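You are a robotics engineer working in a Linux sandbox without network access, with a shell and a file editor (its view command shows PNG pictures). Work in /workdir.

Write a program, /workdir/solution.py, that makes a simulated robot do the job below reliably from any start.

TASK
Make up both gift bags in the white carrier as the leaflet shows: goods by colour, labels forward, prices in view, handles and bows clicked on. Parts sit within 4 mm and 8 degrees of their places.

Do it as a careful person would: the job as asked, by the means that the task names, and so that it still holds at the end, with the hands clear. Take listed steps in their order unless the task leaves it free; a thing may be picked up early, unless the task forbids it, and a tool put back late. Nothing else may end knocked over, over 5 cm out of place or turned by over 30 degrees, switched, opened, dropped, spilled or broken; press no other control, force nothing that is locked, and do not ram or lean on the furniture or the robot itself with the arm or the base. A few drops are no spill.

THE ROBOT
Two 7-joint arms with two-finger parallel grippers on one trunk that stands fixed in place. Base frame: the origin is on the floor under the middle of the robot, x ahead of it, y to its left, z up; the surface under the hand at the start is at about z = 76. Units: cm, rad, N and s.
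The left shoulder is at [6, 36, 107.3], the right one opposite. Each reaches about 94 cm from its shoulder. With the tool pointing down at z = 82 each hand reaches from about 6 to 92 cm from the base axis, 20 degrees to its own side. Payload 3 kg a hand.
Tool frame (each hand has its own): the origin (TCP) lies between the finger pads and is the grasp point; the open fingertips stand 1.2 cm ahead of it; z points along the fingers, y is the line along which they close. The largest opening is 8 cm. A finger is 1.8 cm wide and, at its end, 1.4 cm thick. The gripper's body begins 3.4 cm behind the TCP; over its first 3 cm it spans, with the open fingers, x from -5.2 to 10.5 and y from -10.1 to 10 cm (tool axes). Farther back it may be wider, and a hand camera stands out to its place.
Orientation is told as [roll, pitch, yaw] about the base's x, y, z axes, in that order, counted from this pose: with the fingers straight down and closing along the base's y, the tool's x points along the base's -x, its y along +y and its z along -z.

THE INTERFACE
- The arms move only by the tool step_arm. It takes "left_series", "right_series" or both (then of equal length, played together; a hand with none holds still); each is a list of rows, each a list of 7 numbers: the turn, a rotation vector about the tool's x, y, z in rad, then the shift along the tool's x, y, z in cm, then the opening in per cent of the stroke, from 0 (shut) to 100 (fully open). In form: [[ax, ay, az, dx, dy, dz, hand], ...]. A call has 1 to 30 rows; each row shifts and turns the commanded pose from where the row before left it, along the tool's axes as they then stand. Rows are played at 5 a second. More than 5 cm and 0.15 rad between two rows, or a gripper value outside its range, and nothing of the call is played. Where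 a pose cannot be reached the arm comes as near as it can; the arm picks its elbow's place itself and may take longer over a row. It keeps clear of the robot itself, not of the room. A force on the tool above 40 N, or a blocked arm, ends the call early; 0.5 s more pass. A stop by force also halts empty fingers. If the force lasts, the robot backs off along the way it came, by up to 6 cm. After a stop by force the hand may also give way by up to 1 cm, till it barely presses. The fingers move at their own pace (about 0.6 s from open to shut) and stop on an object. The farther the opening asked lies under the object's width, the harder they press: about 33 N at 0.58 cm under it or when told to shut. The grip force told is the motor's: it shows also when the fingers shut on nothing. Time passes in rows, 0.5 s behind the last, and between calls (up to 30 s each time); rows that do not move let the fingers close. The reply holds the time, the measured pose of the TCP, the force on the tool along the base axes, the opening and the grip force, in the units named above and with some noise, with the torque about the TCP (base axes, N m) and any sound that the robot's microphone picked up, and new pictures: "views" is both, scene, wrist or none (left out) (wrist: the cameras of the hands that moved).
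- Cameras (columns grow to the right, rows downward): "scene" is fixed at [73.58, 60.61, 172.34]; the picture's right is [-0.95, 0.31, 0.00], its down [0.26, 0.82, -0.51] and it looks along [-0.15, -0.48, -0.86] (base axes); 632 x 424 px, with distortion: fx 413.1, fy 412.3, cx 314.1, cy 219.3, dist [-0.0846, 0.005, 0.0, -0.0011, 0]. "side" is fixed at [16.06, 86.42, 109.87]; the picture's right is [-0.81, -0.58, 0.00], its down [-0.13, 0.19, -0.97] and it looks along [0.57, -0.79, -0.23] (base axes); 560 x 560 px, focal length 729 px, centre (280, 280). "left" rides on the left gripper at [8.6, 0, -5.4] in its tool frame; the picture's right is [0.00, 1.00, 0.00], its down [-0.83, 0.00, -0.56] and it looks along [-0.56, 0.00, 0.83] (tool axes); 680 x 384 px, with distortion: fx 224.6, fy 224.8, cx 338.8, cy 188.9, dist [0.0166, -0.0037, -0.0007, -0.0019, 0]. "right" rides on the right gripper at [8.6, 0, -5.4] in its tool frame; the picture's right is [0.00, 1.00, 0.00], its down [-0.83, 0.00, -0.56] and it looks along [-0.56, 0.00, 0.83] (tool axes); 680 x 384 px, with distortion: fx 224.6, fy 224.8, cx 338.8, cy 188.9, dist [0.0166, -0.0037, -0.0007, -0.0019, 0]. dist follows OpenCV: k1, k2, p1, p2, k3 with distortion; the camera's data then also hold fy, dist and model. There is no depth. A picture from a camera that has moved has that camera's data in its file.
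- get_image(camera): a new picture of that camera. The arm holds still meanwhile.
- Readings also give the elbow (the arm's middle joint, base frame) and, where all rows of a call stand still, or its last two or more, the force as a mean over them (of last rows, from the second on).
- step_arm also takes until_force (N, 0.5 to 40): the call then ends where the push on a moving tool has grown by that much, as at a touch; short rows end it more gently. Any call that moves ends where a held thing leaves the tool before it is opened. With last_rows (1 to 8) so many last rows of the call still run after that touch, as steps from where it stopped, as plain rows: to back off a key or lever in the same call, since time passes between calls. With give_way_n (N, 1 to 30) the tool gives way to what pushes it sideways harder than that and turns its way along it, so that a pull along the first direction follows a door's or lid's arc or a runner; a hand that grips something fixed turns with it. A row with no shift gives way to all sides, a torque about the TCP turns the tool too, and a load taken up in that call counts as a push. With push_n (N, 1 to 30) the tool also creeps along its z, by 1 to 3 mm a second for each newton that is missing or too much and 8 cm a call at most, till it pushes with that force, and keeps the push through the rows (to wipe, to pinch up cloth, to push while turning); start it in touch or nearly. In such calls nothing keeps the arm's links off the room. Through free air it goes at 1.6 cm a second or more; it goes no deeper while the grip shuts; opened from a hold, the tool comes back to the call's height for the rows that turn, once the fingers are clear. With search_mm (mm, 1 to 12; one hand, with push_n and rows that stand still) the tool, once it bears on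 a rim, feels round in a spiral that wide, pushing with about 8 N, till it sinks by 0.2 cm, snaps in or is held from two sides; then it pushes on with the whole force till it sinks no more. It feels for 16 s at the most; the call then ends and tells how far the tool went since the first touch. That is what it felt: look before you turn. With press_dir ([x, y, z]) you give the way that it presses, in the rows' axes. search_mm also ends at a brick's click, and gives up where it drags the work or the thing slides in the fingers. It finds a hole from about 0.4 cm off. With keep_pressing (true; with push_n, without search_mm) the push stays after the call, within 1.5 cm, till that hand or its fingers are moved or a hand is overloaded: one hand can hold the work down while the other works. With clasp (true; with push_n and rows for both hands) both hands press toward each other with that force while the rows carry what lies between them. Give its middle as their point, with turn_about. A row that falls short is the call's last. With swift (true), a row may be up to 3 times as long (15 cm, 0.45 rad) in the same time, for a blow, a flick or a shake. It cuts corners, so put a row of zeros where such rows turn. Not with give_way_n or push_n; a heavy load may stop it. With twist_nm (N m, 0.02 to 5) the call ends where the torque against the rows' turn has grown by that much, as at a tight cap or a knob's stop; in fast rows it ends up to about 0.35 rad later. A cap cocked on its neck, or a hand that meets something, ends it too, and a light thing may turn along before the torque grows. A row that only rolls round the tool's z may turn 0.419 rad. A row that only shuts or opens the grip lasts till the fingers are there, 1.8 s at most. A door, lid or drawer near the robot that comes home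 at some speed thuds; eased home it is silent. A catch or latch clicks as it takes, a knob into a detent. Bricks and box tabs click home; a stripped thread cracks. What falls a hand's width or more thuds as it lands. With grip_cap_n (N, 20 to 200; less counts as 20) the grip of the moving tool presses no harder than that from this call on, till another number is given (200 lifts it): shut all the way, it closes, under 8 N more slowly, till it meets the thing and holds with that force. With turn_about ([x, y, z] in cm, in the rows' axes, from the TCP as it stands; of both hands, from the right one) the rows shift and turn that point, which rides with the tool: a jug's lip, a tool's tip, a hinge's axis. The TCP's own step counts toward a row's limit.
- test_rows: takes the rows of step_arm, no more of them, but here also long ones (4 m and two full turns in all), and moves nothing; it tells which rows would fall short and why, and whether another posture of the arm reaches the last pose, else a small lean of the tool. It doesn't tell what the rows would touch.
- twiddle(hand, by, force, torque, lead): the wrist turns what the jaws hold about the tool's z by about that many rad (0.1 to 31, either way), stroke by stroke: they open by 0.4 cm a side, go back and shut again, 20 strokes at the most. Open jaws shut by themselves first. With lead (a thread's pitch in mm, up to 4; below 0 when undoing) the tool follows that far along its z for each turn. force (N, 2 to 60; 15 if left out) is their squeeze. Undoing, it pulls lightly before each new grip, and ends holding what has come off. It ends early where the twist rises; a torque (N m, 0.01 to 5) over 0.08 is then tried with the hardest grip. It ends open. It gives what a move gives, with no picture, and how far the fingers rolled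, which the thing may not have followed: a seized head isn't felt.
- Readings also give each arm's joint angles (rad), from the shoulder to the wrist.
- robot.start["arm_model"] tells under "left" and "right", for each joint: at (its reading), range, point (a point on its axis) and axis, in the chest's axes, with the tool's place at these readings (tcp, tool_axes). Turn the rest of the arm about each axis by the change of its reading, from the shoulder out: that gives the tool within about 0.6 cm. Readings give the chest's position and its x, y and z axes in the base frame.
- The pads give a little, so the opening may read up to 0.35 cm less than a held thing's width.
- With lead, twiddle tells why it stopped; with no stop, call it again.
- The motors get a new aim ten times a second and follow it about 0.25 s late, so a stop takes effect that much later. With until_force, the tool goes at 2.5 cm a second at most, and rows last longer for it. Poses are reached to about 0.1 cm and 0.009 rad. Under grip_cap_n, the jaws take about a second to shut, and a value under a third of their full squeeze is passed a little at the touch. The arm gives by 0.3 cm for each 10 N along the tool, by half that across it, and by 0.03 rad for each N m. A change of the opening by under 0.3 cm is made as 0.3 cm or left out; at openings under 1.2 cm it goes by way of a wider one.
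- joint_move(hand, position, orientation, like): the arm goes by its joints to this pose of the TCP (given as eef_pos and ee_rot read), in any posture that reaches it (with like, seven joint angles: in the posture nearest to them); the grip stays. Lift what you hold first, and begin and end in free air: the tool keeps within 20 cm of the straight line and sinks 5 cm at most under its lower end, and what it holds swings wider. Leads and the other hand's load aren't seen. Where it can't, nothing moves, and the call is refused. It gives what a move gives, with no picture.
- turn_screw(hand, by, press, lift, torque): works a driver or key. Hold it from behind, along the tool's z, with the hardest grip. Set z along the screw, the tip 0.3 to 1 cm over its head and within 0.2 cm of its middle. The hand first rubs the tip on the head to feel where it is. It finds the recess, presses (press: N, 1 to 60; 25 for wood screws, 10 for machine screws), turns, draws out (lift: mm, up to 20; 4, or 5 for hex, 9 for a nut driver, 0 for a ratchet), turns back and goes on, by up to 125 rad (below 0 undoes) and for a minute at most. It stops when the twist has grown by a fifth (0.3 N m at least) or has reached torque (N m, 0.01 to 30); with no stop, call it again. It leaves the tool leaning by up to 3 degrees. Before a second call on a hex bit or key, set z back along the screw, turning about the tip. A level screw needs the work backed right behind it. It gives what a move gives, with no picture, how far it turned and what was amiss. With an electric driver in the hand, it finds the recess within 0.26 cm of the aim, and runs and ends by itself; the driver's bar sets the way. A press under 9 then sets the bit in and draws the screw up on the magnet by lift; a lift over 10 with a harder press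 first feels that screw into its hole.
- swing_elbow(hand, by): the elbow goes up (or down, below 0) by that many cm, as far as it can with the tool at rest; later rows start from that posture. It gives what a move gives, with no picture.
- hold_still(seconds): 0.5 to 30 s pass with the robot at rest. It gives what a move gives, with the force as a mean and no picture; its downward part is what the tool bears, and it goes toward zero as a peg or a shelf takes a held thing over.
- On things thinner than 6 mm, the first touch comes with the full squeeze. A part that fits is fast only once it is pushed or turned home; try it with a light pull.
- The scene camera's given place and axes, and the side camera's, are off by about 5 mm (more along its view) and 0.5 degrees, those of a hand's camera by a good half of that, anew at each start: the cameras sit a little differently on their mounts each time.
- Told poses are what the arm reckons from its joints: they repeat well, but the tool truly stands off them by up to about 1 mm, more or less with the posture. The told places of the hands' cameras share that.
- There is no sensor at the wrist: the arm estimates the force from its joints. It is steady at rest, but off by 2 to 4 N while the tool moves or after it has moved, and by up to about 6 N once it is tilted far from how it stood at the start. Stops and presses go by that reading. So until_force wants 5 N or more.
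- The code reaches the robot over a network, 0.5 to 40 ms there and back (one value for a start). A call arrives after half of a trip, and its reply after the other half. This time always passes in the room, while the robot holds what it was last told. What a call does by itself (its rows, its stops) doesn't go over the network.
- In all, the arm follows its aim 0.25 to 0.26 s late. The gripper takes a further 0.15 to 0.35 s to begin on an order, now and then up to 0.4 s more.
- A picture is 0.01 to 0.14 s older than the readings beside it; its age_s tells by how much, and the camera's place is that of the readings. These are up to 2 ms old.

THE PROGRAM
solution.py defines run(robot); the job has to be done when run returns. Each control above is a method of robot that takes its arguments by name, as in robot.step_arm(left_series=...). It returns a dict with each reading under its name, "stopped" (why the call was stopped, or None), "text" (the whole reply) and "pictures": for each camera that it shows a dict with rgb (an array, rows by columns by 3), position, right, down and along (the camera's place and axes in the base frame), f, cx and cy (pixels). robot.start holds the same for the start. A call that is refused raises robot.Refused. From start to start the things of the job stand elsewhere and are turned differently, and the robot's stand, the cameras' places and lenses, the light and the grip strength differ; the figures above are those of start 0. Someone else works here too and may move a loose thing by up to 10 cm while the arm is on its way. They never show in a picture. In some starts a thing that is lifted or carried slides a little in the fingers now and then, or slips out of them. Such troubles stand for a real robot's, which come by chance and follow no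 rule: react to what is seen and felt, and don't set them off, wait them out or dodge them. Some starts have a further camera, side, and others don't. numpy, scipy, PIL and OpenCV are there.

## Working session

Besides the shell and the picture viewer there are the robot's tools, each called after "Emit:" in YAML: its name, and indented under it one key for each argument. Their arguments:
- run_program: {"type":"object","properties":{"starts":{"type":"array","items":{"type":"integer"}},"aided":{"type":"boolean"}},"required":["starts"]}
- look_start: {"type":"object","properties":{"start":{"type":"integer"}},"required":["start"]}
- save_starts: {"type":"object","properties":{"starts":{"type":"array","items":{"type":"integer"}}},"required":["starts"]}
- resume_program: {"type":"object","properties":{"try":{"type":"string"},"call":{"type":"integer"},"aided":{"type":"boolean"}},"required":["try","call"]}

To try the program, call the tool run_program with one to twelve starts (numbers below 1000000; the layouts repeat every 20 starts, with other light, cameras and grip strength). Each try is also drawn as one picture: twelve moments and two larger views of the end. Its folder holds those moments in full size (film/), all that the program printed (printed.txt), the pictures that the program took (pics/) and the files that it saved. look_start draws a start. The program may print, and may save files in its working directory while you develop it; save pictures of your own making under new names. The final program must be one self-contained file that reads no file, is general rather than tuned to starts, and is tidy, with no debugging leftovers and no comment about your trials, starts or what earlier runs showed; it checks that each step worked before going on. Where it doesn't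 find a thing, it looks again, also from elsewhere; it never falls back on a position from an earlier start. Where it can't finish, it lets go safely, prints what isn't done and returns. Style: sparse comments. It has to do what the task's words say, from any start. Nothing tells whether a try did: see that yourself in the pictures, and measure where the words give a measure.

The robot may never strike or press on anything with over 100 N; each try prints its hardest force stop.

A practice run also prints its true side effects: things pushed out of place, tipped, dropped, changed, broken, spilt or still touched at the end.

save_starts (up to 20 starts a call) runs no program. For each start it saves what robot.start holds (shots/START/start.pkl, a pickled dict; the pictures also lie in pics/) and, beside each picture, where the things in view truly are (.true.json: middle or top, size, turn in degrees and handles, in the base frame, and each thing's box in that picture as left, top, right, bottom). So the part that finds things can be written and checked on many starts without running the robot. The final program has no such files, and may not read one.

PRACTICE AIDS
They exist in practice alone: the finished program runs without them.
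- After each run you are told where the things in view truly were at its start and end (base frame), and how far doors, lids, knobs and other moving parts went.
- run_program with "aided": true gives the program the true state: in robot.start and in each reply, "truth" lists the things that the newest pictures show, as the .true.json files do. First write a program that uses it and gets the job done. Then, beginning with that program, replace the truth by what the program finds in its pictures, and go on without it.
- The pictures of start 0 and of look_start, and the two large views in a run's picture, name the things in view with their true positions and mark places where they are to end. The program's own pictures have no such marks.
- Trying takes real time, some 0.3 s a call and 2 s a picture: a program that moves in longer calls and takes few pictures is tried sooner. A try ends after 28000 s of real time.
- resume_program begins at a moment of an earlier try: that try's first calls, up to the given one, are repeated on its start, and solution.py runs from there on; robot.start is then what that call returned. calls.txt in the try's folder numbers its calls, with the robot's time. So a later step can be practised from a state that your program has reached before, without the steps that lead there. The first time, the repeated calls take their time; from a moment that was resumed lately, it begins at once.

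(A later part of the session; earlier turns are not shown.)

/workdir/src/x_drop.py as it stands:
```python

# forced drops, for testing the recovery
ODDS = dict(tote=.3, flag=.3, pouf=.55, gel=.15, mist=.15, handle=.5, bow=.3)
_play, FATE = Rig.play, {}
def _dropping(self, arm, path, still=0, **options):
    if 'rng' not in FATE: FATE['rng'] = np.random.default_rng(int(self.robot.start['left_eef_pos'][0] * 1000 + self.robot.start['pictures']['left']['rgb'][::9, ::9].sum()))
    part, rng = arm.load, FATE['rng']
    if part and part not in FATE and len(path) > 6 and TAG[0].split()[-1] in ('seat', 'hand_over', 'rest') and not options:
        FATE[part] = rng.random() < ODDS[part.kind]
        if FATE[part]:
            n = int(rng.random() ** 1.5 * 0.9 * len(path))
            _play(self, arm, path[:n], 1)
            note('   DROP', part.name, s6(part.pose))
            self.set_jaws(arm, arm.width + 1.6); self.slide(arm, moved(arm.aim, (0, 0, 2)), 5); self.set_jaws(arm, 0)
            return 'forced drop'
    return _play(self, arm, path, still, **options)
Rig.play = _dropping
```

Emit:
run_program:
  starts: [100,101,102,104,106,109,110,111,113,114,115,118]
  aided: true

```text
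start 100: the program ran to its end; ended at 2076 s after 936 calls; force stops 0; side effects: violet bow on the floor; picture: runs/020_start100/film.png
truly, at the start (base frame, cm): white bag carrier middle [72.5, -0.7, 77.2], turned -87.0 degrees; purple gift tote middle [77.4, 37.7, 81.5], turned -90.0 degrees; violet shower gel middle [61.8, -42.9, 85.3], turned -90.0 degrees; violet body mist middle [86.1, -17.3, 85.7], turned 94.0 degrees; purple rose pouf middle [61.1, 22.7, 81.4], turned -90.0 degrees; price flag middle [75.7, 22.0, 81.5], turned -90.0 degrees; orange gift tote middle [62.9, 43.7, 81.5], turned -76.0 degrees; citrus shower gel middle [74.1, -43.1, 85.3], turned -137.0 degrees; citrus body mist middle [59.8, -33.9, 86.5], turned -38.0 degrees; orange rose pouf middle [68.7, 22.7, 81.4], turned -90.0 degrees; price flag middle [81.2, 22.0, 81.5], turned -90.0 degrees; purple tote handle middle [79.8, -33.5, 85.0], turned -90.0 degrees; purple clip bow middle [56.9, -16.1, 77.3], turned -105.0 degrees; orange tote handle middle [85.3, -33.5, 85.0], turned -90.0 degrees; orange clip bow middle [70.0, -25.3, 80.9], turned -90.0 degrees; bag board middle [70.5, 31.5, 77.5], turned -90.0 degrees
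truly, at the end (base frame, cm): white bag carrier middle [72.5, -0.7, 77.2], turned -87.0 degrees; purple gift tote middle [72.1, 8.0, 81.7], turned -87.0 degrees; violet shower gel middle [74.7, 10.8, 85.9], turned -85.0 degrees; violet body mist middle [75.0, 4.3, 87.1], turned -90.0 degrees; purple rose pouf middle [69.4, 22.6, 80.2], turned 165.0 degrees; price flag middle [68.8, -14.0, 86.2], turned -87.0 degrees; orange gift tote middle [72.9, -9.4, 81.7], turned -87.0 degrees; citrus shower gel middle [75.3, -6.6, 85.9], turned -89.0 degrees; citrus body mist middle [75.5, -12.9, 87.1], turned -87.0 degrees; orange rose pouf middle [70.3, -7.5, 86.1], turned -86.0 degrees; price flag middle [68.0, 3.4, 86.2], turned -86.0 degrees; purple tote handle middle [72.1, 8.0, 91.8], turned -87.0 degrees; purple clip bow middle [41.8, -14.1, 1.3], turned -5.0 degrees; orange tote handle middle [72.9, -9.4, 91.8], turned -87.0 degrees; orange clip bow middle [72.9, -9.4, 102.2], turned -87.0 degrees; water glass middle [60.0, -63.3, 81.3], turned -90.0 degrees
stopped in row 9 (right hand): the arm was blocked (arm near the robot's body); the commanded pose is now the measured one
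stopped in row 2 (right hand): the arm was blocked (arm near the robot's body); the commanded pose is now the measured one
forced drop
the purple pouf slipped out of the hand
the purple pouf cannot be handled as it is
the purple pouf cannot be handled as it is
the purple pouf cannot be handled as it is
the purple pouf cannot be handled as it is
the purple pouf cannot be handled as it is
the purple pouf cannot be handled as it is
the purple pouf cannot be handled as it is
the purple pouf cannot be handled as it is
the purple mist is not where it was
forced drop
the purple handle slipped out of the hand
forced drop
the purple bow slipped out of the hand
the purple bow is not where it was
the purple bow cannot be handled as it is
the purple bow is not where it was
forced drop
the orange bow slipped out of the hand
the purple bow is not where it was
the purple bow cannot be handled as it is
the purple bow is not where it was
the purple bow cannot be handled as it is
the purple bow is not where it was
Not done: purple pouf onto purple tote, purple bow onto purple handle
real 3031s calls 936

start 101: the program ran to its end; ended at 1614 s after 738 calls; force stops 0; side effects: citrus handle on the floor; picture: runs/020_start101/film.png
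truly, at the start (base frame, cm): white bag carrier middle [74.0, -1.0, 77.2], turned -90.0 degrees; purple gift tote middle [77.4, 37.7, 81.5], turned -90.0 degrees; violet shower gel middle [61.8, -42.9, 85.3], turned -90.0 degrees; violet body mist middle [83.8, -21.6, 86.5], turned -97.0 degrees; purple rose pouf middle [61.1, 22.7, 81.4], turned -90.0 degrees; price flag middle [75.7, 22.0, 81.5], turned -90.0 degrees; orange gift tote middle [63.6, 37.7, 81.5], turned -90.0 degrees; citrus shower gel middle [70.0, -42.9, 85.3], turned -90.0 degrees; citrus body mist middle [59.3, -33.7, 86.5], turned 50.0 degrees; orange rose pouf middle [68.7, 22.7, 81.4], turned -90.0 degrees; price flag middle [81.2, 22.0, 81.5], turned -90.0 degrees; purple tote handle middle [79.8, -33.5, 85.0], turned -90.0 degrees; purple clip bow middle [57.3, -21.5, 77.9], turned 78.0 degrees; orange tote handle middle [85.3, -33.5, 85.0], turned -90.0 degrees; orange clip bow middle [67.3, -24.2, 78.8], turned -97.0 degrees; bag board middle [70.5, 31.5, 77.5], turned -90.0 degrees
truly, at the end (base frame, cm): white bag carrier middle [74.0, -1.0, 77.2], turned -90.0 degrees; purple gift tote middle [74.0, 7.9, 81.7], turned -90.0 degrees; violet shower gel middle [76.7, 10.7, 85.9], turned -87.0 degrees; violet body mist middle [76.7, 4.1, 87.1], turned -91.0 degrees; purple rose pouf middle [71.5, 9.7, 86.1], turned -90.0 degrees; price flag middle [69.9, -14.2, 86.2], turned -90.0 degrees; orange gift tote middle [74.1, -9.8, 81.7], turned -90.0 degrees; citrus shower gel middle [76.7, -7.1, 85.9], turned -91.0 degrees; citrus body mist middle [76.8, -13.4, 87.1], turned -91.0 degrees; orange rose pouf middle [71.6, -7.9, 86.1], turned -90.0 degrees; price flag middle [69.6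, 3.4, 86.2], turned -91.0 degrees; purple tote handle middle [74.0, 7.9, 91.8], turned -90.0 degrees; purple clip bow middle [74.0, 7.9, 102.2], turned -91.0 degrees; orange tote handle middle [59.0, -72.4, 0.3], turned -8.0 degrees; orange clip bow middle [67.3, -24.1, 78.8], turned -97.0 degrees; empty gift bag back handle middle [71.5, -69.8, 100.7], turned -88.0 degrees
forced drop
the flag slipped out of the hand
forced drop
the flag slipped out of the hand
forced drop
the purple pouf slipped out of the hand
forced drop
the orange handle slipped out of the hand
the orange handle was not found
the orange handle was not found
forced drop
the purple bow slipped out of the hand
Not done: orange handle onto orange tote, orange bow onto orange handle
real 2592s calls 738

start 102: the program ran to its end; ended at 2089 s after 925 calls; force stops 0; side effects: none; picture: runs/020_start102/film.png
truly, at the start (base frame, cm): white bag carrier middle [79.0, 4.0, 77.2], turned -90.0 degrees; purple gift tote middle [80.7, 44.6, 81.5], turned -87.0 degrees; violet shower gel middle [68.2, -35.2, 85.3], turned -2.0 degrees; violet body mist middle [75.0, -29.4, 86.5], turned -90.0 degrees; purple rose pouf middle [65.3, 20.6, 80.6], turned -160.0 degrees; price flag middle [79.9, 28.9, 81.5], turned -87.0 degrees; orange gift tote middle [66.9, 43.8, 81.5], turned -87.0 degrees; citrus shower gel middle [75.0, -37.9, 85.3], turned -90.0 degrees; citrus body mist middle [80.5, -22.1, 86.5], turned -8.0 degrees; orange rose pouf middle [72.9, 29.2, 81.4], turned -87.0 degrees; price flag middle [85.4, 29.2, 81.5], turned -87.0 degrees; purple tote handle middle [84.8, -28.5, 85.0], turned -90.0 degrees; purple clip bow middle [63.4, -16.6, 78.1], turned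 36.0 degrees; orange tote handle middle [90.3, -28.5, 85.0], turned -90.0 degrees; orange clip bow middle [72.5, -17.7, 78.8], turned -128.0 degrees; bag board middle [74.1, 38.0, 77.5], turned -87.0 degrees
truly, at the end (base frame, cm): white bag carrier middle [79.0, 4.0, 77.2], turned -90.0 degrees; purple gift tote middle [79.0, 12.7, 81.7], turned -89.0 degrees; violet shower gel middle [81.7, 15.4, 85.9], turned -89.0 degrees; violet body mist middle [81.7, 9.0, 87.1], turned -90.0 degrees; purple rose pouf middle [67.0, 11.9, 78.0], turned 28.0 degrees; price flag middle [74.5, -9.1, 86.2], turned -90.0 degrees; orange gift tote middle [79.1, -4.7, 81.7], turned -90.0 degrees; citrus shower gel middle [81.8, -2.0, 85.9], turned -90.0 degrees; citrus body mist middle [81.7, -8.3, 87.1], turned -90.0 degrees; orange rose pouf middle [76.6, -2.9, 86.1], turned -90.0 degrees; price flag middle [74.4, 8.3, 86.2], turned -89.0 degrees; purple tote handle middle [79.0, 12.7, 91.8], turned -89.0 degrees; purple clip bow middle [79.0, 12.7, 102.2], turned -91.0 degrees; orange tote handle middle [79.1, -4.7, 91.8], turned -90.0 degrees; orange clip bow middle [79.1, -4.7, 102.2], turned -90.0 degrees; water glass middle [65.0, -58.3, 81.3], turned -90.0 degrees
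forced drop
the purple pouf slipped out of the hand
the purple pouf cannot be handled as it is
the purple pouf cannot be handled as it is
the purple pouf cannot be handled as it is
the purple pouf cannot be handled as it is
the purple pouf cannot be handled as it is
the purple pouf cannot be handled as it is
the purple pouf cannot be handled as it is
the purple pouf cannot be handled as it is
forced drop
the purple mist slipped out of the hand
forced drop
the orange bow slipped out of the hand
Not done: purple pouf onto purple tote
real 3128s calls 925

start 104: the program ran to its end; ended at 1761 s after 850 calls; force stops 0; side effects: violet handle on the floor; citrus handle on the floor; picture: runs/020_start104/film.png
truly, at the start (base frame, cm): white bag carrier middle [71.5, -1.1, 77.2], turned -88.0 degrees; purple gift tote middle [77.4, 37.7, 81.5], turned -90.0 degrees; violet shower gel middle [63.8, -42.2, 85.3], turned -90.0 degrees; violet body mist middle [69.4, -32.6, 86.5], turned -162.0 degrees; purple rose pouf middle [61.1, 22.7, 81.4], turned -90.0 degrees; price flag middle [75.7, 22.0, 81.5], turned -90.0 degrees; orange gift tote middle [63.6, 37.7, 81.5], turned -90.0 degrees; citrus shower gel middle [72.0, -42.2, 85.3], turned -90.0 degrees; citrus body mist middle [60.8, -33.3, 86.5], turned -52.0 degrees; orange rose pouf middle [68.7, 22.7, 81.4], turned -90.0 degrees; price flag middle [81.2, 22.0, 81.5], turned -90.0 degrees; purple tote handle middle [81.7, -32.7, 85.0], turned -90.0 degrees; purple clip bow middle [60.7, -25.4, 78.6], turned -74.0 degrees; orange tote handle middle [87.2, -32.7, 85.0], turned -90.0 degrees; orange clip bow middle [74.4, -24.9, 78.8], turned 99.0 degrees; water glass middle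 [60.0, -63.3, 81.3], turned -90.0 degrees
truly, at the end (base frame, cm): white bag carrier middle [71.5, -1.1, 77.2], turned -88.0 degrees; purple gift tote middle [71.3, 7.7, 81.7], turned -88.0 degrees; violet shower gel middle [73.9, 10.5, 85.9], turned -87.0 degrees; violet body mist middle [74.0, 4.0, 87.1], turned -89.0 degrees; purple rose pouf middle [68.8, 9.5, 86.1], turned -88.0 degrees; price flag middle [67.2, -14.5, 86.2], turned -88.0 degrees; orange gift tote middle [71.7, -10.0, 81.7], turned -88.0 degrees; citrus shower gel middle [74.1, -7.2, 85.9], turned -95.0 degrees; citrus body mist middle [74.5, -13.5, 87.1], turned -66.0 degrees; orange rose pouf middle [69.1, -8.5, 86.1], turned -88.0 degrees; price flag middle [80.7, 21.9, 81.5], turned -90.0 degrees; purple tote handle middle [35.6, 12.5, 0.3], turned -17.0 degrees; purple clip bow middle [60.6, -25.4, 78.5], turned -74.0 degrees; orange tote handle middle [47.6, 20.0, 0.6], turned -83.0 degrees; orange clip bow middle [74.5, -24.8, 78.8], turned 99.0 degrees; water glass middle [60.0, -63.3, 81.3], turned -90.0 degrees
forced drop
the flag slipped out of the hand
the flag is not where it was
the flag could not be taken
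the flag could not be taken
the flag is not where it was
the flag could not be taken
the flag could not be taken
the flag could not be taken
the flag could not be taken
forced drop
the orange mist slipped out of the hand
the orange mist was not found
the orange mist is not where it was
the orange mist was not found
forced drop
the purple handle slipped out of the hand
the purple handle cannot be handled as it is
the purple handle cannot be handled as it is
the purple handle cannot be handled as it is
forced drop
the orange handle slipped out of the hand
the orange handle was not found
the purple handle cannot be handled as it is
the purple handle cannot be handled as it is
the purple handle cannot be handled as it is
the purple handle cannot be handled as it is
the purple handle cannot be handled as it is
the orange handle was not found
Not done: flag onto purple tote, orange mist onto orange tote, purple handle onto purple tote, orange handle onto orange tote, purple bow onto purple handle, orange bow onto orange handle
real 2565s calls 850

start 106: the program ran to its end; ended at 2722 s after 1176 calls; force stops 1, the hardest at 40 N; side effects: none; picture: runs/020_start106/film.png
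truly, at the start (base frame, cm): white bag carrier middle [74.0, 9.0, 77.2], turned -90.0 degrees; purple gift tote middle [77.4, 47.7, 81.5], turned -90.0 degrees; violet shower gel middle [59.7, -32.2, 85.3], turned -8.0 degrees; violet body mist middle [70.2, -24.2, 86.5], turned -86.0 degrees; purple rose pouf middle [61.1, 32.7, 81.4], turned -90.0 degrees; price flag middle [75.7, 32.0, 81.5], turned -90.0 degrees; orange gift tote middle [63.6, 47.7, 81.5], turned -90.0 degrees; citrus shower gel middle [74.2, -31.0, 85.3], turned 18.0 degrees; citrus body mist middle [60.2, -24.1, 86.5], turned 110.0 degrees; orange rose pouf middle [68.7, 32.7, 81.4], turned -90.0 degrees; price flag middle [81.2, 32.0, 81.5], turned -90.0 degrees; purple tote handle middle [79.9, -22.6, 85.0], turned -86.0 degrees; purple clip bow middle [60.7, -8.2, 77.6], turned -102.0 degrees; orange tote handle middle [85.4, -22.2, 85.0], turned -86.0 degrees; orange clip bow middle [69.5, -15.2, 80.9], turned -86.0 degrees; bag board middle [70.5, 41.5, 77.5], turned -90.0 degrees
truly, at the end (base frame, cm): white bag carrier middle [75.2, 9.1, 77.2], turned -85.0 degrees; purple gift tote middle [74.4, 17.9, 81.7], turned -85.0 degrees; violet shower gel middle [76.8, 20.6, 85.9], turned -84.0 degrees; violet body mist middle [59.9, 2.0, 85.7], turned -61.0 degrees; purple rose pouf middle [71.8, 19.5, 86.1], turned -86.0 degrees; price flag middle [71.9, -4.4, 86.2], turned -85.0 degrees; orange gift tote middle [75.8, 0.4, 81.7], turned -85.0 degrees; citrus shower gel middle [78.1, 3.1, 85.9], turned -88.0 degrees; citrus body mist middle [78.6, -3.1, 87.1], turned -87.0 degrees; orange rose pouf middle [72.7, 2.2, 86.1], turned -85.0 degrees; price flag middle [70.0, 13.2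, 86.2], turned -85.0 degrees; purple tote handle middle [74.4, 17.9, 91.8], turned 95.0 degrees; purple clip bow middle [74.3, 17.9, 102.2], turned -87.0 degrees; orange tote handle middle [83.3, -43.5, 76.3], turned -131.0 degrees; orange clip bow middle [73.6, -14.4, 80.9], turned -78.0 degrees; empty gift bag back handle middle [71.5, -59.8, 100.7], turned -88.0 degrees
forced drop
the orange pouf slipped out of the hand
forced drop
the purple mist slipped out of the hand
the purple mist is not where it was
the purple mist is not where it was
the purple mist could not be taken
the purple mist is not where it was
no free way for the purple mist
no free way for the purple mist
no free way for the purple mist
no free way for the purple mist
forced drop
the purple handle slipped out of the hand
solution.py:2321: UserWarning: Gimbal lock detected. Setting third angle to zero since it is not possible to uniquely determine all angles.
  if name != 'lower': note(TAG[0].upper() if name == 'install' else ' ' + TAG[0], *(['%s %s c%.1f w%.1f' % (st[0].arm.name, st[0].action, st[0].cost, st[0].grasp.width), s6(st[0].grasp.frame)] if st else []))
the orange handle is not where it was
forced drop
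the orange handle is not where it was
the orange handle is not where it was
the orange handle is not where it was
the orange handle could not be taken
the orange handle was not found
the purple bow could not be taken
the purple bow could not be taken
the purple bow could not be taken
the purple bow could not be taken
the purple bow cannot be handled as it is
the purple bow cannot be handled as it is
the purple bow did not go in
the purple bow did not go in
Not done: purple mist onto purple tote, orange handle onto orange tote, orange bow onto orange handle
real 3907s calls 1176

start 109: the program ran to its end; ended at 1493 s after 686 calls; force stops 0; side effects: citrus handle on the floor; picture: runs/020_start109/film.png
truly, at the start (base frame, cm): white bag carrier middle [74.0, -1.0, 77.2], turned -90.0 degrees; purple gift tote middle [76.9, 38.7, 81.5], turned -90.0 degrees; violet shower gel middle [62.0, -41.1, 85.3], turned -123.0 degrees; violet body mist middle [70.0, -34.4, 86.5], turned -90.0 degrees; purple rose pouf middle [60.6, 23.7, 81.4], turned -90.0 degrees; price flag middle [75.2, 23.0, 81.5], turned -90.0 degrees; orange gift tote middle [63.4, 37.6, 81.5], turned -99.0 degrees; citrus shower gel middle [70.0, -42.9, 85.3], turned -90.0 degrees; citrus body mist middle [62.5, -17.1, 85.7], turned 13.0 degrees; orange rose pouf middle [68.2, 23.7, 81.4], turned -90.0 degrees; price flag middle [80.7, 23.0, 81.5], turned -90.0 degrees; purple tote handle middle [79.8, -33.5, 85.0], turned -90.0 degrees; purple clip bow middle [56.6, -25.7, 77.8], turned 123.0 degrees; orange tote handle middle [85.3, -33.5, 85.0], turned -90.0 degrees; orange clip bow middle [70.0, -25.3, 80.9], turned -90.0 degrees; bag board middle [70.0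, 32.5, 77.5], turned -90.0 degrees
truly, at the end (base frame, cm): white bag carrier middle [74.0, -1.0, 77.2], turned -90.0 degrees; purple gift tote middle [73.9, 7.7, 81.7], turned -90.0 degrees; violet shower gel middle [76.4, 10.3, 85.9], turned -92.0 degrees; violet body mist middle [76.5, 4.0, 87.1], turned -90.0 degrees; purple rose pouf middle [71.5, 9.5, 86.1], turned -90.0 degrees; price flag middle [69.4, -14.1, 86.2], turned -91.0 degrees; orange gift tote middle [73.9, -9.8, 81.7], turned -90.0 degrees; citrus shower gel middle [76.6, -7.0, 85.9], turned -90.0 degrees; citrus body mist middle [76.4, -13.4, 87.1], turned -90.0 degrees; orange rose pouf middle [71.4, -8.0, 86.1], turned -88.0 degrees; price flag middle [69.3, 3.2, 86.2], turned -90.0 degrees; purple tote handle middle [73.9, 7.7, 91.8], turned -90.0 degrees; purple clip bow middle [73.9, 7.7, 102.2], turned -88.0 degrees; orange tote handle middle [-32.9, 49.3, 0.3], turned -111.0 degrees; orange clip bow middle [70.0, -25.3, 80.9], turned -90.0 degrees; water glass middle [60.0, -63.3, 81.3], turned -90.0 degrees
forced drop
the orange pouf slipped out of the hand
forced drop
the orange handle slipped out of the hand
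the orange handle was not found
the orange handle was not found
the purple bow could not be taken
forced drop
the purple bow slipped out of the hand
Not done: orange handle onto orange tote, orange bow onto orange handle
real 2465s calls 686

start 110: the program ran to its end; ended at 2114 s after 993 calls; force stops 0; side effects: violet gel on the floor; picture: runs/020_start110/film.png
truly, at the start (base frame, cm): white bag carrier middle [77.9, -0.5, 77.2], turned -86.0 degrees; purple gift tote middle [80.6, 39.5, 81.5], turned -86.0 degrees; violet shower gel middle [68.2, -42.5, 85.3], turned -88.0 degrees; violet body mist middle [81.3, -25.9, 86.5], turned -96.0 degrees; purple rose pouf middle [65.4, 23.5, 81.4], turned -86.0 degrees; price flag middle [80.0, 23.7, 81.5], turned -86.0 degrees; orange gift tote middle [66.9, 38.6, 81.5], turned -86.0 degrees; citrus shower gel middle [81.0, -41.0, 85.3], turned 8.0 degrees; citrus body mist middle [67.9, -34.0, 86.5], turned -88.0 degrees; orange rose pouf middle [73.0, 24.0, 81.4], turned -86.0 degrees; price flag middle [85.5, 24.1, 81.5], turned -86.0 degrees; purple tote handle middle [85.9, -32.5, 85.0], turned -88.0 degrees; purple clip bow middle [67.5, -24.9, 80.9], turned -88.0 degrees; orange tote handle middle [91.3, -32.3, 85.0], turned -88.0 degrees; orange clip bow middle [72.6, -24.0, 78.8], turned -91.0 degrees; bag board middle [74.2, 32.9, 77.5], turned -86.0 degrees
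truly, at the end (base frame, cm): white bag carrier middle [77.9, -0.5, 77.2], turned -86.0 degrees; purple gift tote middle [77.4, 8.2, 81.7], turned -86.0 degrees; violet shower gel middle [15.9, -36.8, 2.2], turned 102.0 degrees; violet body mist middle [80.4, 4.7, 87.1], turned -86.0 degrees; purple rose pouf middle [74.8, 10.0, 86.1], turned -87.0 degrees; price flag middle [74.1, -13.9, 86.2], turned -86.0 degrees; orange gift tote middle [78.5, -9.2, 81.7], turned -86.0 degrees; citrus shower gel middle [80.9, -6.3, 85.9], turned -84.0 degrees; citrus body mist middle [81.2, -12.7, 87.1], turned -86.0 degrees; orange rose pouf middle [75.4, -8.1, 84.7], turned -42.0 degrees; price flag middle [73.1, 3.6, 86.2], turned -86.0 degrees; purple tote handle middle [77.4, 8.2, 91.8], turned -86.0 degrees; purple clip bow middle [77.4, 8.2, 102.2], turned -84.0 degrees; orange tote handle middle [78.5, -9.2, 91.8], turned -86.0 degrees; orange clip bow middle [78.4, -9.2, 102.2], turned -88.0 degrees; water glass middle [65.0, -63.3, 81.3], turned -90.0 degrees
forced drop
the flag slipped out of the hand
forced drop
the orange pouf slipped out of the hand
the orange pouf was not found
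the purple pouf could not be taken
the orange pouf is not where it was
the orange pouf cannot be handled as it is
the orange pouf is not where it was
the orange pouf cannot be handled as it is
the orange pouf is not where it was
forced drop
the purple gel slipped out of the hand
the purple gel was not found
forced drop
the orange mist slipped out of the hand
the purple gel is not where it was
the purple gel was not found
forced drop
Not done: orange pouf onto orange tote, purple gel onto purple tote
real 3158s calls 993

start 111: the program ran to its end; ended at 1857 s after 850 calls; force stops 0; side effects: violet handle on the floor; picture: runs/020_start111/film.png
truly, at the start (base frame, cm): white bag carrier middle [71.4, 4.2, 77.2], turned -92.0 degrees; purple gift tote middle [77.4, 42.7, 81.5], turned -90.0 degrees; violet shower gel middle [61.8, -37.9, 85.3], turned -90.0 degrees; violet body mist middle [90.4, -3.5, 78.3], turned 178.0 degrees; purple rose pouf middle [61.1, 27.7, 81.4], turned -90.0 degrees; price flag middle [75.7, 27.0, 81.5], turned -90.0 degrees; orange gift tote middle [63.6, 42.7, 81.5], turned -90.0 degrees; citrus shower gel middle [70.0, -37.9, 85.3], turned -90.0 degrees; citrus body mist middle [61.8, -29.4, 86.5], turned -90.0 degrees; orange rose pouf middle [68.7, 27.7, 81.4], turned -90.0 degrees; price flag middle [81.2, 27.0, 81.5], turned -90.0 degrees; purple tote handle middle [79.8, -28.5, 85.0], turned -90.0 degrees; purple clip bow middle [56.9, -12.2, 77.5], turned 99.0 degrees; orange tote handle middle [85.3, -28.5, 85.0], turned -90.0 degrees; orange clip bow middle [59.2, -21.7, 78.7], turned -80.0 degrees; bottle board middle [72.8, -28.5, 78.4], turned -90.0 degrees
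truly, at the end (base frame, cm): white bag carrier middle [71.4, 4.2, 77.2], turned -92.0 degrees; purple gift tote middle [71.6, 12.9, 81.7], turned -92.0 degrees; violet shower gel middle [74.3, 15.5, 85.9], turned -91.0 degrees; violet body mist middle [73.9, 9.2, 87.1], turned -91.0 degrees; purple rose pouf middle [69.2, 15.0, 86.1], turned -92.0 degrees; price flag middle [66.2, -8.7, 86.2], turned -93.0 degrees; orange gift tote middle [71.1, -4.5, 81.7], turned -93.0 degrees; citrus shower gel middle [73.9, -2.2, 85.9], turned -96.0 degrees; citrus body mist middle [73.4, -8.3, 87.1], turned -94.0 degrees; orange rose pouf middle [68.8, -2.5, 86.1], turned -93.0 degrees; price flag middle [79.5, 19.4, 78.0], turned 37.0 degrees; purple tote handle middle [-27.0, -37.0, 0.3], turned 108.0 degrees; purple clip bow middle [56.9, -12.2, 77.5], turned 99.0 degrees; orange tote handle middle [71.1, -4.5, 91.8], turned -93.0 degrees; orange clip bow middle [71.0, -4.5, 102.2], turned -91.0 degrees; empty gift bag back handle middle [71.5, -64.8, 100.7], turned -88.0 degrees
forced drop
the orange pouf slipped out of the hand
forced drop
the flag slipped out of the hand
the flag was not found
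forced drop
the purple pouf slipped out of the hand
the flag was not found
forced drop
the purple handle slipped out of the hand
the purple handle is not where it was
the purple handle cannot be handled as it is
the purple handle was not found
the purple handle was not found
Not done: flag onto purple tote, purple handle onto purple tote, purple bow onto purple handle
real 2858s calls 850

start 113: the program ran to its end; ended at 1776 s after 787 calls; force stops 0; side effects: none; picture: runs/020_start113/film.png
truly, at the start (base frame, cm): white bag carrier middle [72.6, 4.4, 77.2], turned -89.0 degrees; purple gift tote middle [76.2, 45.8, 81.5], turned 89.0 degrees; violet shower gel middle [61.3, -31.5, 85.3], turned -7.0 degrees; violet body mist middle [77.4, -24.6, 86.5], turned 171.0 degrees; purple rose pouf middle [61.1, 27.7, 81.4], turned -90.0 degrees; price flag middle [75.7, 27.0, 81.5], turned -90.0 degrees; orange gift tote middle [63.6, 42.7, 81.5], turned -90.0 degrees; citrus shower gel middle [73.3, -32.0, 85.3], turned 19.0 degrees; citrus body mist middle [60.8, -12.2, 85.7], turned -81.0 degrees; orange rose pouf middle [68.7, 27.7, 81.4], turned -90.0 degrees; price flag middle [81.2, 27.0, 81.5], turned -90.0 degrees; purple tote handle middle [81.5, -29.8, 85.0], turned -91.0 degrees; purple clip bow middle [59.2, -22.2, 77.9], turned 63.0 degrees; orange tote handle middle [87.0, -29.9, 85.0], turned -91.0 degrees; orange clip bow middle [71.9, -21.3, 80.9], turned -91.0 degrees; bottle board middle [74.5, -29.6, 78.4], turned -91.0 degrees
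truly, at the end (base frame, cm): white bag carrier middle [72.6, 4.4, 77.2], turned -89.0 degrees; purple gift tote middle [72.6, 13.1, 81.7], turned -89.0 degrees; violet shower gel middle [75.0, 15.9, 85.9], turned -87.0 degrees; violet body mist middle [75.2, 9.5, 87.1], turned -89.0 degrees; purple rose pouf middle [70.1, 14.8, 86.1], turned -89.0 degrees; price flag middle [79.7, 22.3, 77.6], turned -145.0 degrees; orange gift tote middle [72.8, -4.4, 81.7], turned -89.0 degrees; citrus shower gel middle [75.5, -1.6, 85.9], turned -89.0 degrees; citrus body mist middle [75.3, -8.0, 87.1], turned -89.0 degrees; orange rose pouf middle [70.3, -2.5, 86.1], turned -89.0 degrees; price flag middle [68.2, -8.8, 86.2], turned -89.0 degrees; purple tote handle middle [72.6, 13.1, 91.8], turned -89.0 degrees; purple clip bow middle [72.6, 13.1, 102.2], turned -89.0 degrees; orange tote handle middle [72.8, -4.4, 91.8], turned -89.0 degrees; orange clip bow middle [72.8, -4.4, 102.2], turned -90.0 degrees; empty gift bag back handle middle [71.5, -64.8, 100.7], turned -88.0 degrees
forced drop
the flag slipped out of the hand
the flag was not found
the flag was not found
the purple bow slipped out of the hand
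forced drop
the orange bow slipped out of the hand
Not done: flag onto purple tote
real 2778s calls 787

start 114: the program ran to its end; ended at 1575 s after 726 calls; force stops 0; side effects: none; picture: runs/020_start114/film.png
truly, at the start (base frame, cm): white bag carrier middle [79.6, -10.2, 77.2], turned -92.0 degrees; purple gift tote middle [82.4, 27.7, 81.5], turned -90.0 degrees; violet shower gel middle [66.8, -52.9, 85.3], turned -90.0 degrees; violet body mist middle [76.9, -45.8, 86.5], turned 8.0 degrees; purple rose pouf middle [66.1, 12.7, 81.4], turned -90.0 degrees; price flag middle [80.7, 12.0, 81.5], turned -90.0 degrees; orange gift tote middle [68.6, 27.7, 81.5], turned -90.0 degrees; citrus shower gel middle [75.0, -52.9, 85.3], turned -90.0 degrees; citrus body mist middle [66.8, -44.4, 86.5], turned -90.0 degrees; orange rose pouf middle [73.7, 12.7, 81.4], turned -90.0 degrees; price flag middle [86.2, 12.0, 81.5], turned -90.0 degrees; purple tote handle middle [84.8, -43.5, 85.0], turned -90.0 degrees; purple clip bow middle [61.5, -34.0, 77.8], turned -114.0 degrees; orange tote handle middle [90.3, -43.5, 85.0], turned -90.0 degrees; orange clip bow middle [75.0, -35.3, 80.9], turned -90.0 degrees; bag board middle [75.5, 21.5, 77.5], turned -90.0 degrees
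truly, at the end (base frame, cm): white bag carrier middle [79.6, -10.2, 77.2], turned -92.0 degrees; purple gift tote middle [80.0, -1.4, 81.7], turned -92.0 degrees; violet shower gel middle [82.8, 1.0, 85.9], turned -88.0 degrees; violet body mist middle [82.5, -5.1, 87.1], turned -93.0 degrees; purple rose pouf middle [77.6, 0.6, 86.1], turned -91.0 degrees; price flag middle [74.8, -23.1, 86.2], turned -92.0 degrees; orange gift tote middle [79.2, -18.9, 81.7], turned -92.0 degrees; citrus shower gel middle [81.7, -16.3, 85.9], turned -94.0 degrees; citrus body mist middle [81.6, -22.6, 87.1], turned -90.0 degrees; orange rose pouf middle [76.7, -17.0, 86.1], turned -89.0 degrees; price flag middle [75.7, -5.7, 86.2], turned -92.0 degrees; purple tote handle middle [80.1, -1.4, 91.8], turned -92.0 degrees; purple clip bow middle [80.0, -1.4, 102.2], turned -91.0 degrees; orange tote handle middle [79.2, -18.9, 91.8], turned -91.0 degrees; orange clip bow middle [79.2, -18.9, 102.2], turned -89.0 degrees; 25 dollar hang tag middle [63.8, 48.7, 76.0], turned 177.0 degrees
forced drop
the orange pouf slipped out of the hand
forced drop
the orange handle slipped out of the hand
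Both bags are made up.
real 2604s calls 726

start 115: the program ran to its end; ended at 4400 s after 1809 calls; force stops 0; side effects: none; picture: runs/020_start115/film.png
truly, at the start (base frame, cm): white bag carrier middle [66.4, 5.7, 77.2], turned -83.0 degrees; purple gift tote middle [71.1, 45.1, 81.5], turned -89.0 degrees; violet shower gel middle [57.7, -36.6, 85.3], turned -92.0 degrees; violet body mist middle [66.2, -28.3, 86.5], turned -92.0 degrees; purple rose pouf middle [55.1, 29.7, 81.4], turned -89.0 degrees; price flag middle [69.8, 29.3, 81.5], turned -89.0 degrees; orange gift tote middle [57.3, 44.8, 81.5], turned -89.0 degrees; citrus shower gel middle [65.9, -36.8, 85.3], turned -92.0 degrees; citrus body mist middle [59.2, -29.4, 86.5], turned -87.0 degrees; orange rose pouf middle [62.7, 29.9, 81.4], turned -89.0 degrees; price flag middle [75.3, 29.5, 81.5], turned -89.0 degrees; purple tote handle middle [76.0, -27.7, 85.0], turned -92.0 degrees; purple clip bow middle [54.6, -18.9, 78.1], turned 77.0 degrees; orange tote handle middle [81.5, -27.9, 85.0], turned -92.0 degrees; orange clip bow middle [68.7, -22.9, 78.2], turned -163.0 degrees; water glass middle [55.0, -58.3, 81.3], turned -90.0 degrees
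truly, at the end (base frame, cm): white bag carrier middle [66.4, 5.7, 77.2], turned -83.0 degrees; purple gift tote middle [65.9, 14.6, 82.5], turned -82.0 degrees; violet shower gel middle [54.0, 2.1, 84.5], turned -31.0 degrees; violet body mist middle [73.5, -27.4, 79.6], turned -139.0 degrees; purple rose pouf middle [54.2, 12.0, 80.6], turned -28.0 degrees; price flag middle [63.8, -7.8, 86.2], turned -82.0 degrees; orange gift tote middle [67.5, -2.9, 81.7], turned -83.0 degrees; citrus shower gel middle [69.6, 0.2, 85.9], turned -89.0 degrees; citrus body mist middle [70.4, -6.2, 87.1], turned -80.0 degrees; orange rose pouf middle [64.3, -0.6, 86.1], turned -99.0 degrees; price flag middle [75.3, 29.3, 81.5], turned -88.0 degrees; purple tote handle middle [76.2, -27.9, 85.0], turned -92.0 degrees; purple clip bow middle [54.9, -19.1, 78.1], turned 77.0 degrees; orange tote handle middle [67.5, -2.9, 91.8], turned -83.0 degrees; orange clip bow middle [67.4, -2.9, 102.2], turned -81.0 degrees; empty gift bag back handle middle [66.5, -64.8, 100.7], turned -88.0 degrees
forced drop
the orange tote slipped out of the hand
forced drop
the flag slipped out of the hand
forced drop
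the orange pouf slipped out of the hand
the orange pouf did not go in
the orange pouf is not in its seat
forced drop
the flag slipped out of the hand
the purple tote is not where it was
the flag did not go in
the purple tote is not where it was
the purple tote is not where it was
the purple pouf is not where it was
the purple tote has moved
the purple tote has moved
the purple tote has moved
the purple tote has moved
the purple tote has moved
the purple tote has moved
the purple tote has moved
the purple tote has moved
the purple tote has moved
the purple tote has moved
the purple tote has moved
the purple tote has moved
the purple tote has moved
the purple tote has moved
the purple tote has moved
the purple tote has moved
the purple tote has moved
the purple tote has moved
forced drop
the orange gel slipped out of the hand
forced drop
the purple mist slipped out of the hand
the purple mist cannot be handled as it is
the purple mist cannot be handled as it is
the purple mist cannot be handled as it is
the purple tote has moved
the purple tote has moved
the purple tote has moved
the purple tote has moved
the purple tote has moved
the purple mist cannot be handled as it is
the purple mist cannot be handled as it is
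the purple mist cannot be handled as it is
the purple mist cannot be handled as it is
the purple mist cannot be handled as it is
the purple tote has moved
the purple tote has moved
the purple tote has moved
the purple tote has moved
the purple tote has moved
the purple tote has moved
the purple tote has moved
the purple tote has moved
the purple tote has moved
the purple tote has moved
the orange bow could not be taken
forced drop
the orange bow slipped out of the hand
Not done: flag onto purple tote, purple pouf onto purple tote, purple gel onto purple tote, purple mist onto purple tote, purple handle onto purple tote, purple bow onto purple handle
real 6524s calls 1809

start 118: the program ran to its end; ended at 2142 s after 922 calls; force stops 0; side effects: violet handle on the floor; picture: runs/020_start118/film.png
truly, at the start (base frame, cm): white bag carrier middle [73.9, -11.0, 77.2], turned -90.0 degrees; purple gift tote middle [77.4, 27.7, 81.5], turned -90.0 degrees; violet shower gel middle [62.6, -53.0, 85.3], turned -93.0 degrees; violet body mist middle [75.9, -44.8, 86.5], turned 146.0 degrees; purple rose pouf middle [63.7, 22.7, 81.4], turned -175.0 degrees; price flag middle [75.7, 12.0, 81.5], turned -90.0 degrees; orange gift tote middle [63.5, 34.7, 81.5], turned -90.0 degrees; citrus shower gel middle [74.0, -53.2, 85.3], turned 131.0 degrees; citrus body mist middle [63.0, -44.5, 86.5], turned -93.0 degrees; orange rose pouf middle [61.5, 5.1, 80.6], turned 78.0 degrees; price flag middle [81.2, 12.0, 81.5], turned -90.0 degrees; purple tote handle middle [81.1, -44.4, 85.0], turned -93.0 degrees; purple clip bow middle [59.3, -34.4, 78.0], turned 71.0 degrees; orange tote handle middle [86.6, -44.7, 85.0], turned -93.0 degrees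; orange clip bow middle [71.6, -35.8, 80.9], turned -93.0 degrees; bag board middle [70.5, 21.5, 77.5], turned -90.0 degrees
truly, at the end (base frame, cm): white bag carrier middle [73.9, -11.0, 77.2], turned -90.0 degrees; purple gift tote middle [73.8, -2.1, 81.7], turned -90.0 degrees; violet shower gel middle [85.5, -15.1, 78.2], turned -168.0 degrees; violet body mist middle [76.4, -5.7, 87.1], turned -87.0 degrees; purple rose pouf middle [71.2, -0.2, 86.1], turned -91.0 degrees; price flag middle [69.6, -24.1, 86.2], turned -90.0 degrees; orange gift tote middle [73.8, -19.7, 81.7], turned -90.0 degrees; citrus shower gel middle [76.4, -16.9, 85.9], turned -89.0 degrees; citrus body mist middle [76.3, -23.4, 87.1], turned -89.0 degrees; orange rose pouf middle [71.3, -17.7, 86.1], turned -87.0 degrees; price flag middle [69.6, -6.4, 86.2], turned -90.0 degrees; purple tote handle middle [22.8, 0.4, 5.0], turned -89.0 degrees; purple clip bow middle [59.1, -34.4, 78.0], turned 71.0 degrees; orange tote handle middle [73.8, -19.7, 91.8], turned -90.0 degrees; orange clip bow middle [73.8, -19.7, 102.2], turned -91.0 degrees; 35 dollar hang tag middle [64.5, 48.7, 76.0], turned 180.0 degrees
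forced drop
the orange pouf slipped out of the hand
the orange pouf is not where it was
forced drop
the purple pouf slipped out of the hand
forced drop
the purple gel slipped out of the hand
the purple gel cannot be handled as it is
the purple gel cannot be handled as it is
the purple gel cannot be handled as it is
the purple gel cannot be handled as it is
the purple gel cannot be handled as it is
the purple gel cannot be handled as it is
the purple gel cannot be handled as it is
the purple gel cannot be handled as it is
forced drop
the purple handle slipped out of the hand
the purple handle was not found
the purple handle was not found
Not done: purple gel onto purple tote, purple handle onto purple tote, purple bow onto purple handle
real 3243s calls 922
```

```bash
cd /workdir
ls runs/020_start100; grep -n -B6 -A6 "blocked" runs/020_start100/trace.txt | cut -c1-260 | head -60
```

```text
calls.txt
film
film.png
log.pkl
pics
printed.txt
solution.py
states.pkl
trace.txt
165-    fit [32, 33] flag s0.92/0.93/0.92 n245 d [0.00 0.10 0.08|-1.4 -0.0 -0.1] err [ 0.04 -0.1   0.11] yaw 0.1 tilt 1.5/2 
166-    fit [32, 33] orange tote s0.61/0.60/0.61 n687 d [-0.02 -0.04 0.06|-0.1 0.1 -0.6] err [-0.05 -0.04  0.03] yaw -0.4 tilt 0.1/0 
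167- = flag [0.07 0.06 0.09|-1.5 -0.2 0.5] True real 639s
168-ORANGE POUF INSTALL
169-checkpoint 113
170- orange pouf fetch left seat c2.1 w3.8 [0.00 0.00 7.00|180.0 0.0 180.0]
171:  #114 238.6 r 30  [ 43.57 -19.    92.1 ] F [-3.5  0.8  0.1] w 7.99 stops so far: 1 / stopped in row 9 (right hand): the arm was blocked (arm near the robot's body); the commanded pose is now the measured one
172:   !! fetch Trouble stopped in row 9 (right hand): the arm was blocked (arm near the robot's body); the commanded pose is now the measured one
173- orange pouf fetch left seat c2.1 w3.8 [0.00 0.00 7.00|180.0 0.0 180.0]
174:  #115 240.2 r 30  [ 43.57 -18.82  92.57] F [-3.2  1.6 -0.5] w 7.99 stops so far: 2 / stopped in row 2 (right hand): the arm was blocked (arm near the robot's body); the commanded pose is now the measured one
175:   !! fetch Trouble stopped in row 2 (right hand): the arm was blocked (arm near the robot's body); the commanded pose is now the measured one
176- orange pouf fetch left seat c2.1 w3.8 [0.00 0.00 7.00|180.0 0.0 180.0]
177-  #116 247.4 r 30  [ 38.63 -44.89 108.11] F [-0.7  1.   0.5] w 7.99 stops so far: 2
178-  #117 248.6 r 3  [ 39.94 -43.93 112.07] F [-0.4  0.9  0.4] w 7.99 stops so far: 2
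179-  #118 254.2 r joint_move {'hand': 'right'} [ 39.99 -44.01 111.95] F [-1.7  0.2  1.3] w 7.99 stops so far: 2
180-  #119 258.7 l 20  [68.47 22.9  89.76] F [ 1.7 -0.9  2.8] w 5.4 stops so far: 2
181-  #120 view 34 l
```

```bash
cd /workdir && grep -h "DROP" runs/020_*/trace.txt | wc -l; for s in 100 101 102 104 106 109 110 111 113 114 115 118; do echo "== $s"; grep "DROP" runs/020_start$s/trace.txt | cut -c1-100; done; cat tmp/slides.py
```

```text
47
== 100
   DROP purple pouf [64.17 19.23 88.13|-0.4 -0.5 -88.1]
   DROP purple handle [79.72 -33.45 82.14|0.0 0.3 -89.8]
   DROP purple bow [53.35 -10.07 84.47|82.9 0.2 -2.4]
   DROP orange bow [70.58 -23.97 99.90|2.3 1.3 -89.9]
== 101
   DROP flag [75.67 22.07 98.83|-2.4 0.0 -89.6]
   DROP flag [81.35 21.80 81.61|-1.7 -0.1 -89.8]
   DROP purple pouf [61.08 22.59 81.33|0.0 0.3 -89.0]
   DROP orange handle [63.43 -9.82 105.87|-0.7 -0.4 -89.7]
   DROP purple bow [54.97 -21.23 85.22|71.2 0.4 80.1]
== 102
   DROP purple pouf [72.00 18.56 90.46|-0.1 -1.6 -121.6]
   DROP purple mist [76.28 -28.62 94.88|0.2 1.0 -89.2]
   DROP orange bow [74.21 -19.90 84.08|102.3 5.2 -125.9]
== 104
   DROP flag [81.46 22.05 92.28|-0.9 -0.2 -90.4]
   DROP orange mist [74.52 -13.54 94.59|-0.1 -0.4 -88.8]
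   DROP purple handle [60.83 6.52 106.39|0.3 -0.1 -88.3]
   DROP orange handle [60.08 -12.02 84.35|-39.4 -33.7 114.9]
== 106
   DROP orange pouf [68.61 32.68 81.89|0.4 -0.2 -89.9]
   DROP purple mist [73.93 -12.02 92.74|-0.8 6.8 -90.1]
   DROP purple handle [65.86 13.43 106.03|0.1 -1.0 -90.7]
   DROP orange handle [86.07 -21.85 82.25|-1.7 0.0 -85.4]
== 109
   DROP orange pouf [68.25 23.76 80.19|0.1 -0.3 -89.7]
   DROP orange handle [66.62 -16.54 103.75|-0.1 -0.1 -90.3]
   DROP purple bow [56.64 -16.92 90.04|73.0 7.2 85.8]
== 110
   DROP flag [80.04 23.59 81.58|-1.9 0.1 -85.8]
   DROP orange pouf [76.23 -4.53 92.58|-0.5 -0.4 -85.6]
   DROP purple gel [57.50 -47.15 95.48|0.6 2.2 -87.0]
   DROP orange mist [69.21 -32.94 86.03|0.4 -0.6 -88.7]
   DROP orange handle [92.02 -32.48 101.11|-0.1 -0.1 -87.7]
== 111
   DROP orange pouf [68.87 27.67 84.73|0.5 -0.1 -89.2]
   DROP flag [76.88 22.33 92.56|-3.7 -0.6 -88.9]
   DROP purple pouf [60.44 27.79 86.24|-0.6 0.3 -90.0]
   DROP purple handle [63.66 8.52 105.89|0.1 -1.1 -91.0]
== 113
   DROP flag [75.16 25.50 93.39|-2.1 0.1 -89.8]
   DROP orange bow [72.20 -21.03 92.56|1.4 2.5 -92.0]
== 114
   DROP orange pouf [71.72 8.91 84.10|0.3 -0.6 -105.2]
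   DROP orange handle [74.60 -13.76 99.04|-35.9 26.6 -96.4]
== 115
   DROP orange tote [69.05 14.18 89.45|0.4 0.4 -84.8]
   DROP flag [69.68 28.97 81.68|-3.0 -0.7 -89.1]
   DROP orange pouf [66.13 17.58 91.29|-0.3 -1.7 -86.0]
   DROP flag [75.04 29.31 79.95|-3.1 -0.0 -88.2]
   DROP orange gel [67.43 -37.77 91.27|0.2 -0.7 -94.0]
   DROP purple mist [66.54 -9.15 95.95|3.5 -0.2 -85.3]
   DROP orange bow [67.26 -39.75 90.45|-83.5 -0.2 115.1]
== 118
   DROP orange pouf [66.29 -4.19 90.15|-2.6 1.2 12.2]
   DROP purple pouf [64.10 22.29 80.52|0.1 0.4 -172.0]
   DROP purple gel [77.80 -9.23 91.73|-0.3 0.1 -90.9]
   DROP purple handle [62.88 -1.98 105.68|0.1 0.2 -89.9]
import re,sys,glob
import numpy as np
for run in sys.argv[1:]:
  for f in sorted(glob.glob('/workdir/runs/%03d_*/trace.txt'%int(run))):
    ctx=None; out=[]
    for l in open(f):
        m=re.match(r' ((?:purple |orange )?\w+) (seat|hand_over|rest|fetch|verify|seek|inspect)',l)
        if m: ctx=m.groups(); first=True
        m=re.match(r'    fit \[.*?\] (.*?) s([\d./]+) n\d+ d \[(.*?)\|(.*?)\]',l)
        if m and ctx and ctx[1] in('seat','hand_over','rest') and m[1]==ctx[0] and first:
            first=False; d=np.array(m[3].split(),float); a=np.array(m[4].split(),float)
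            if 'bow' not in m[1] and (np.linalg.norm(d)>0.38 or np.linalg.norm(a[:2])>3.5): out.append(f'{m[1]} {ctx[1]} {m[3]}|{m[4]}')
    print(f.split('/')[-2],'; '.join(out))
```

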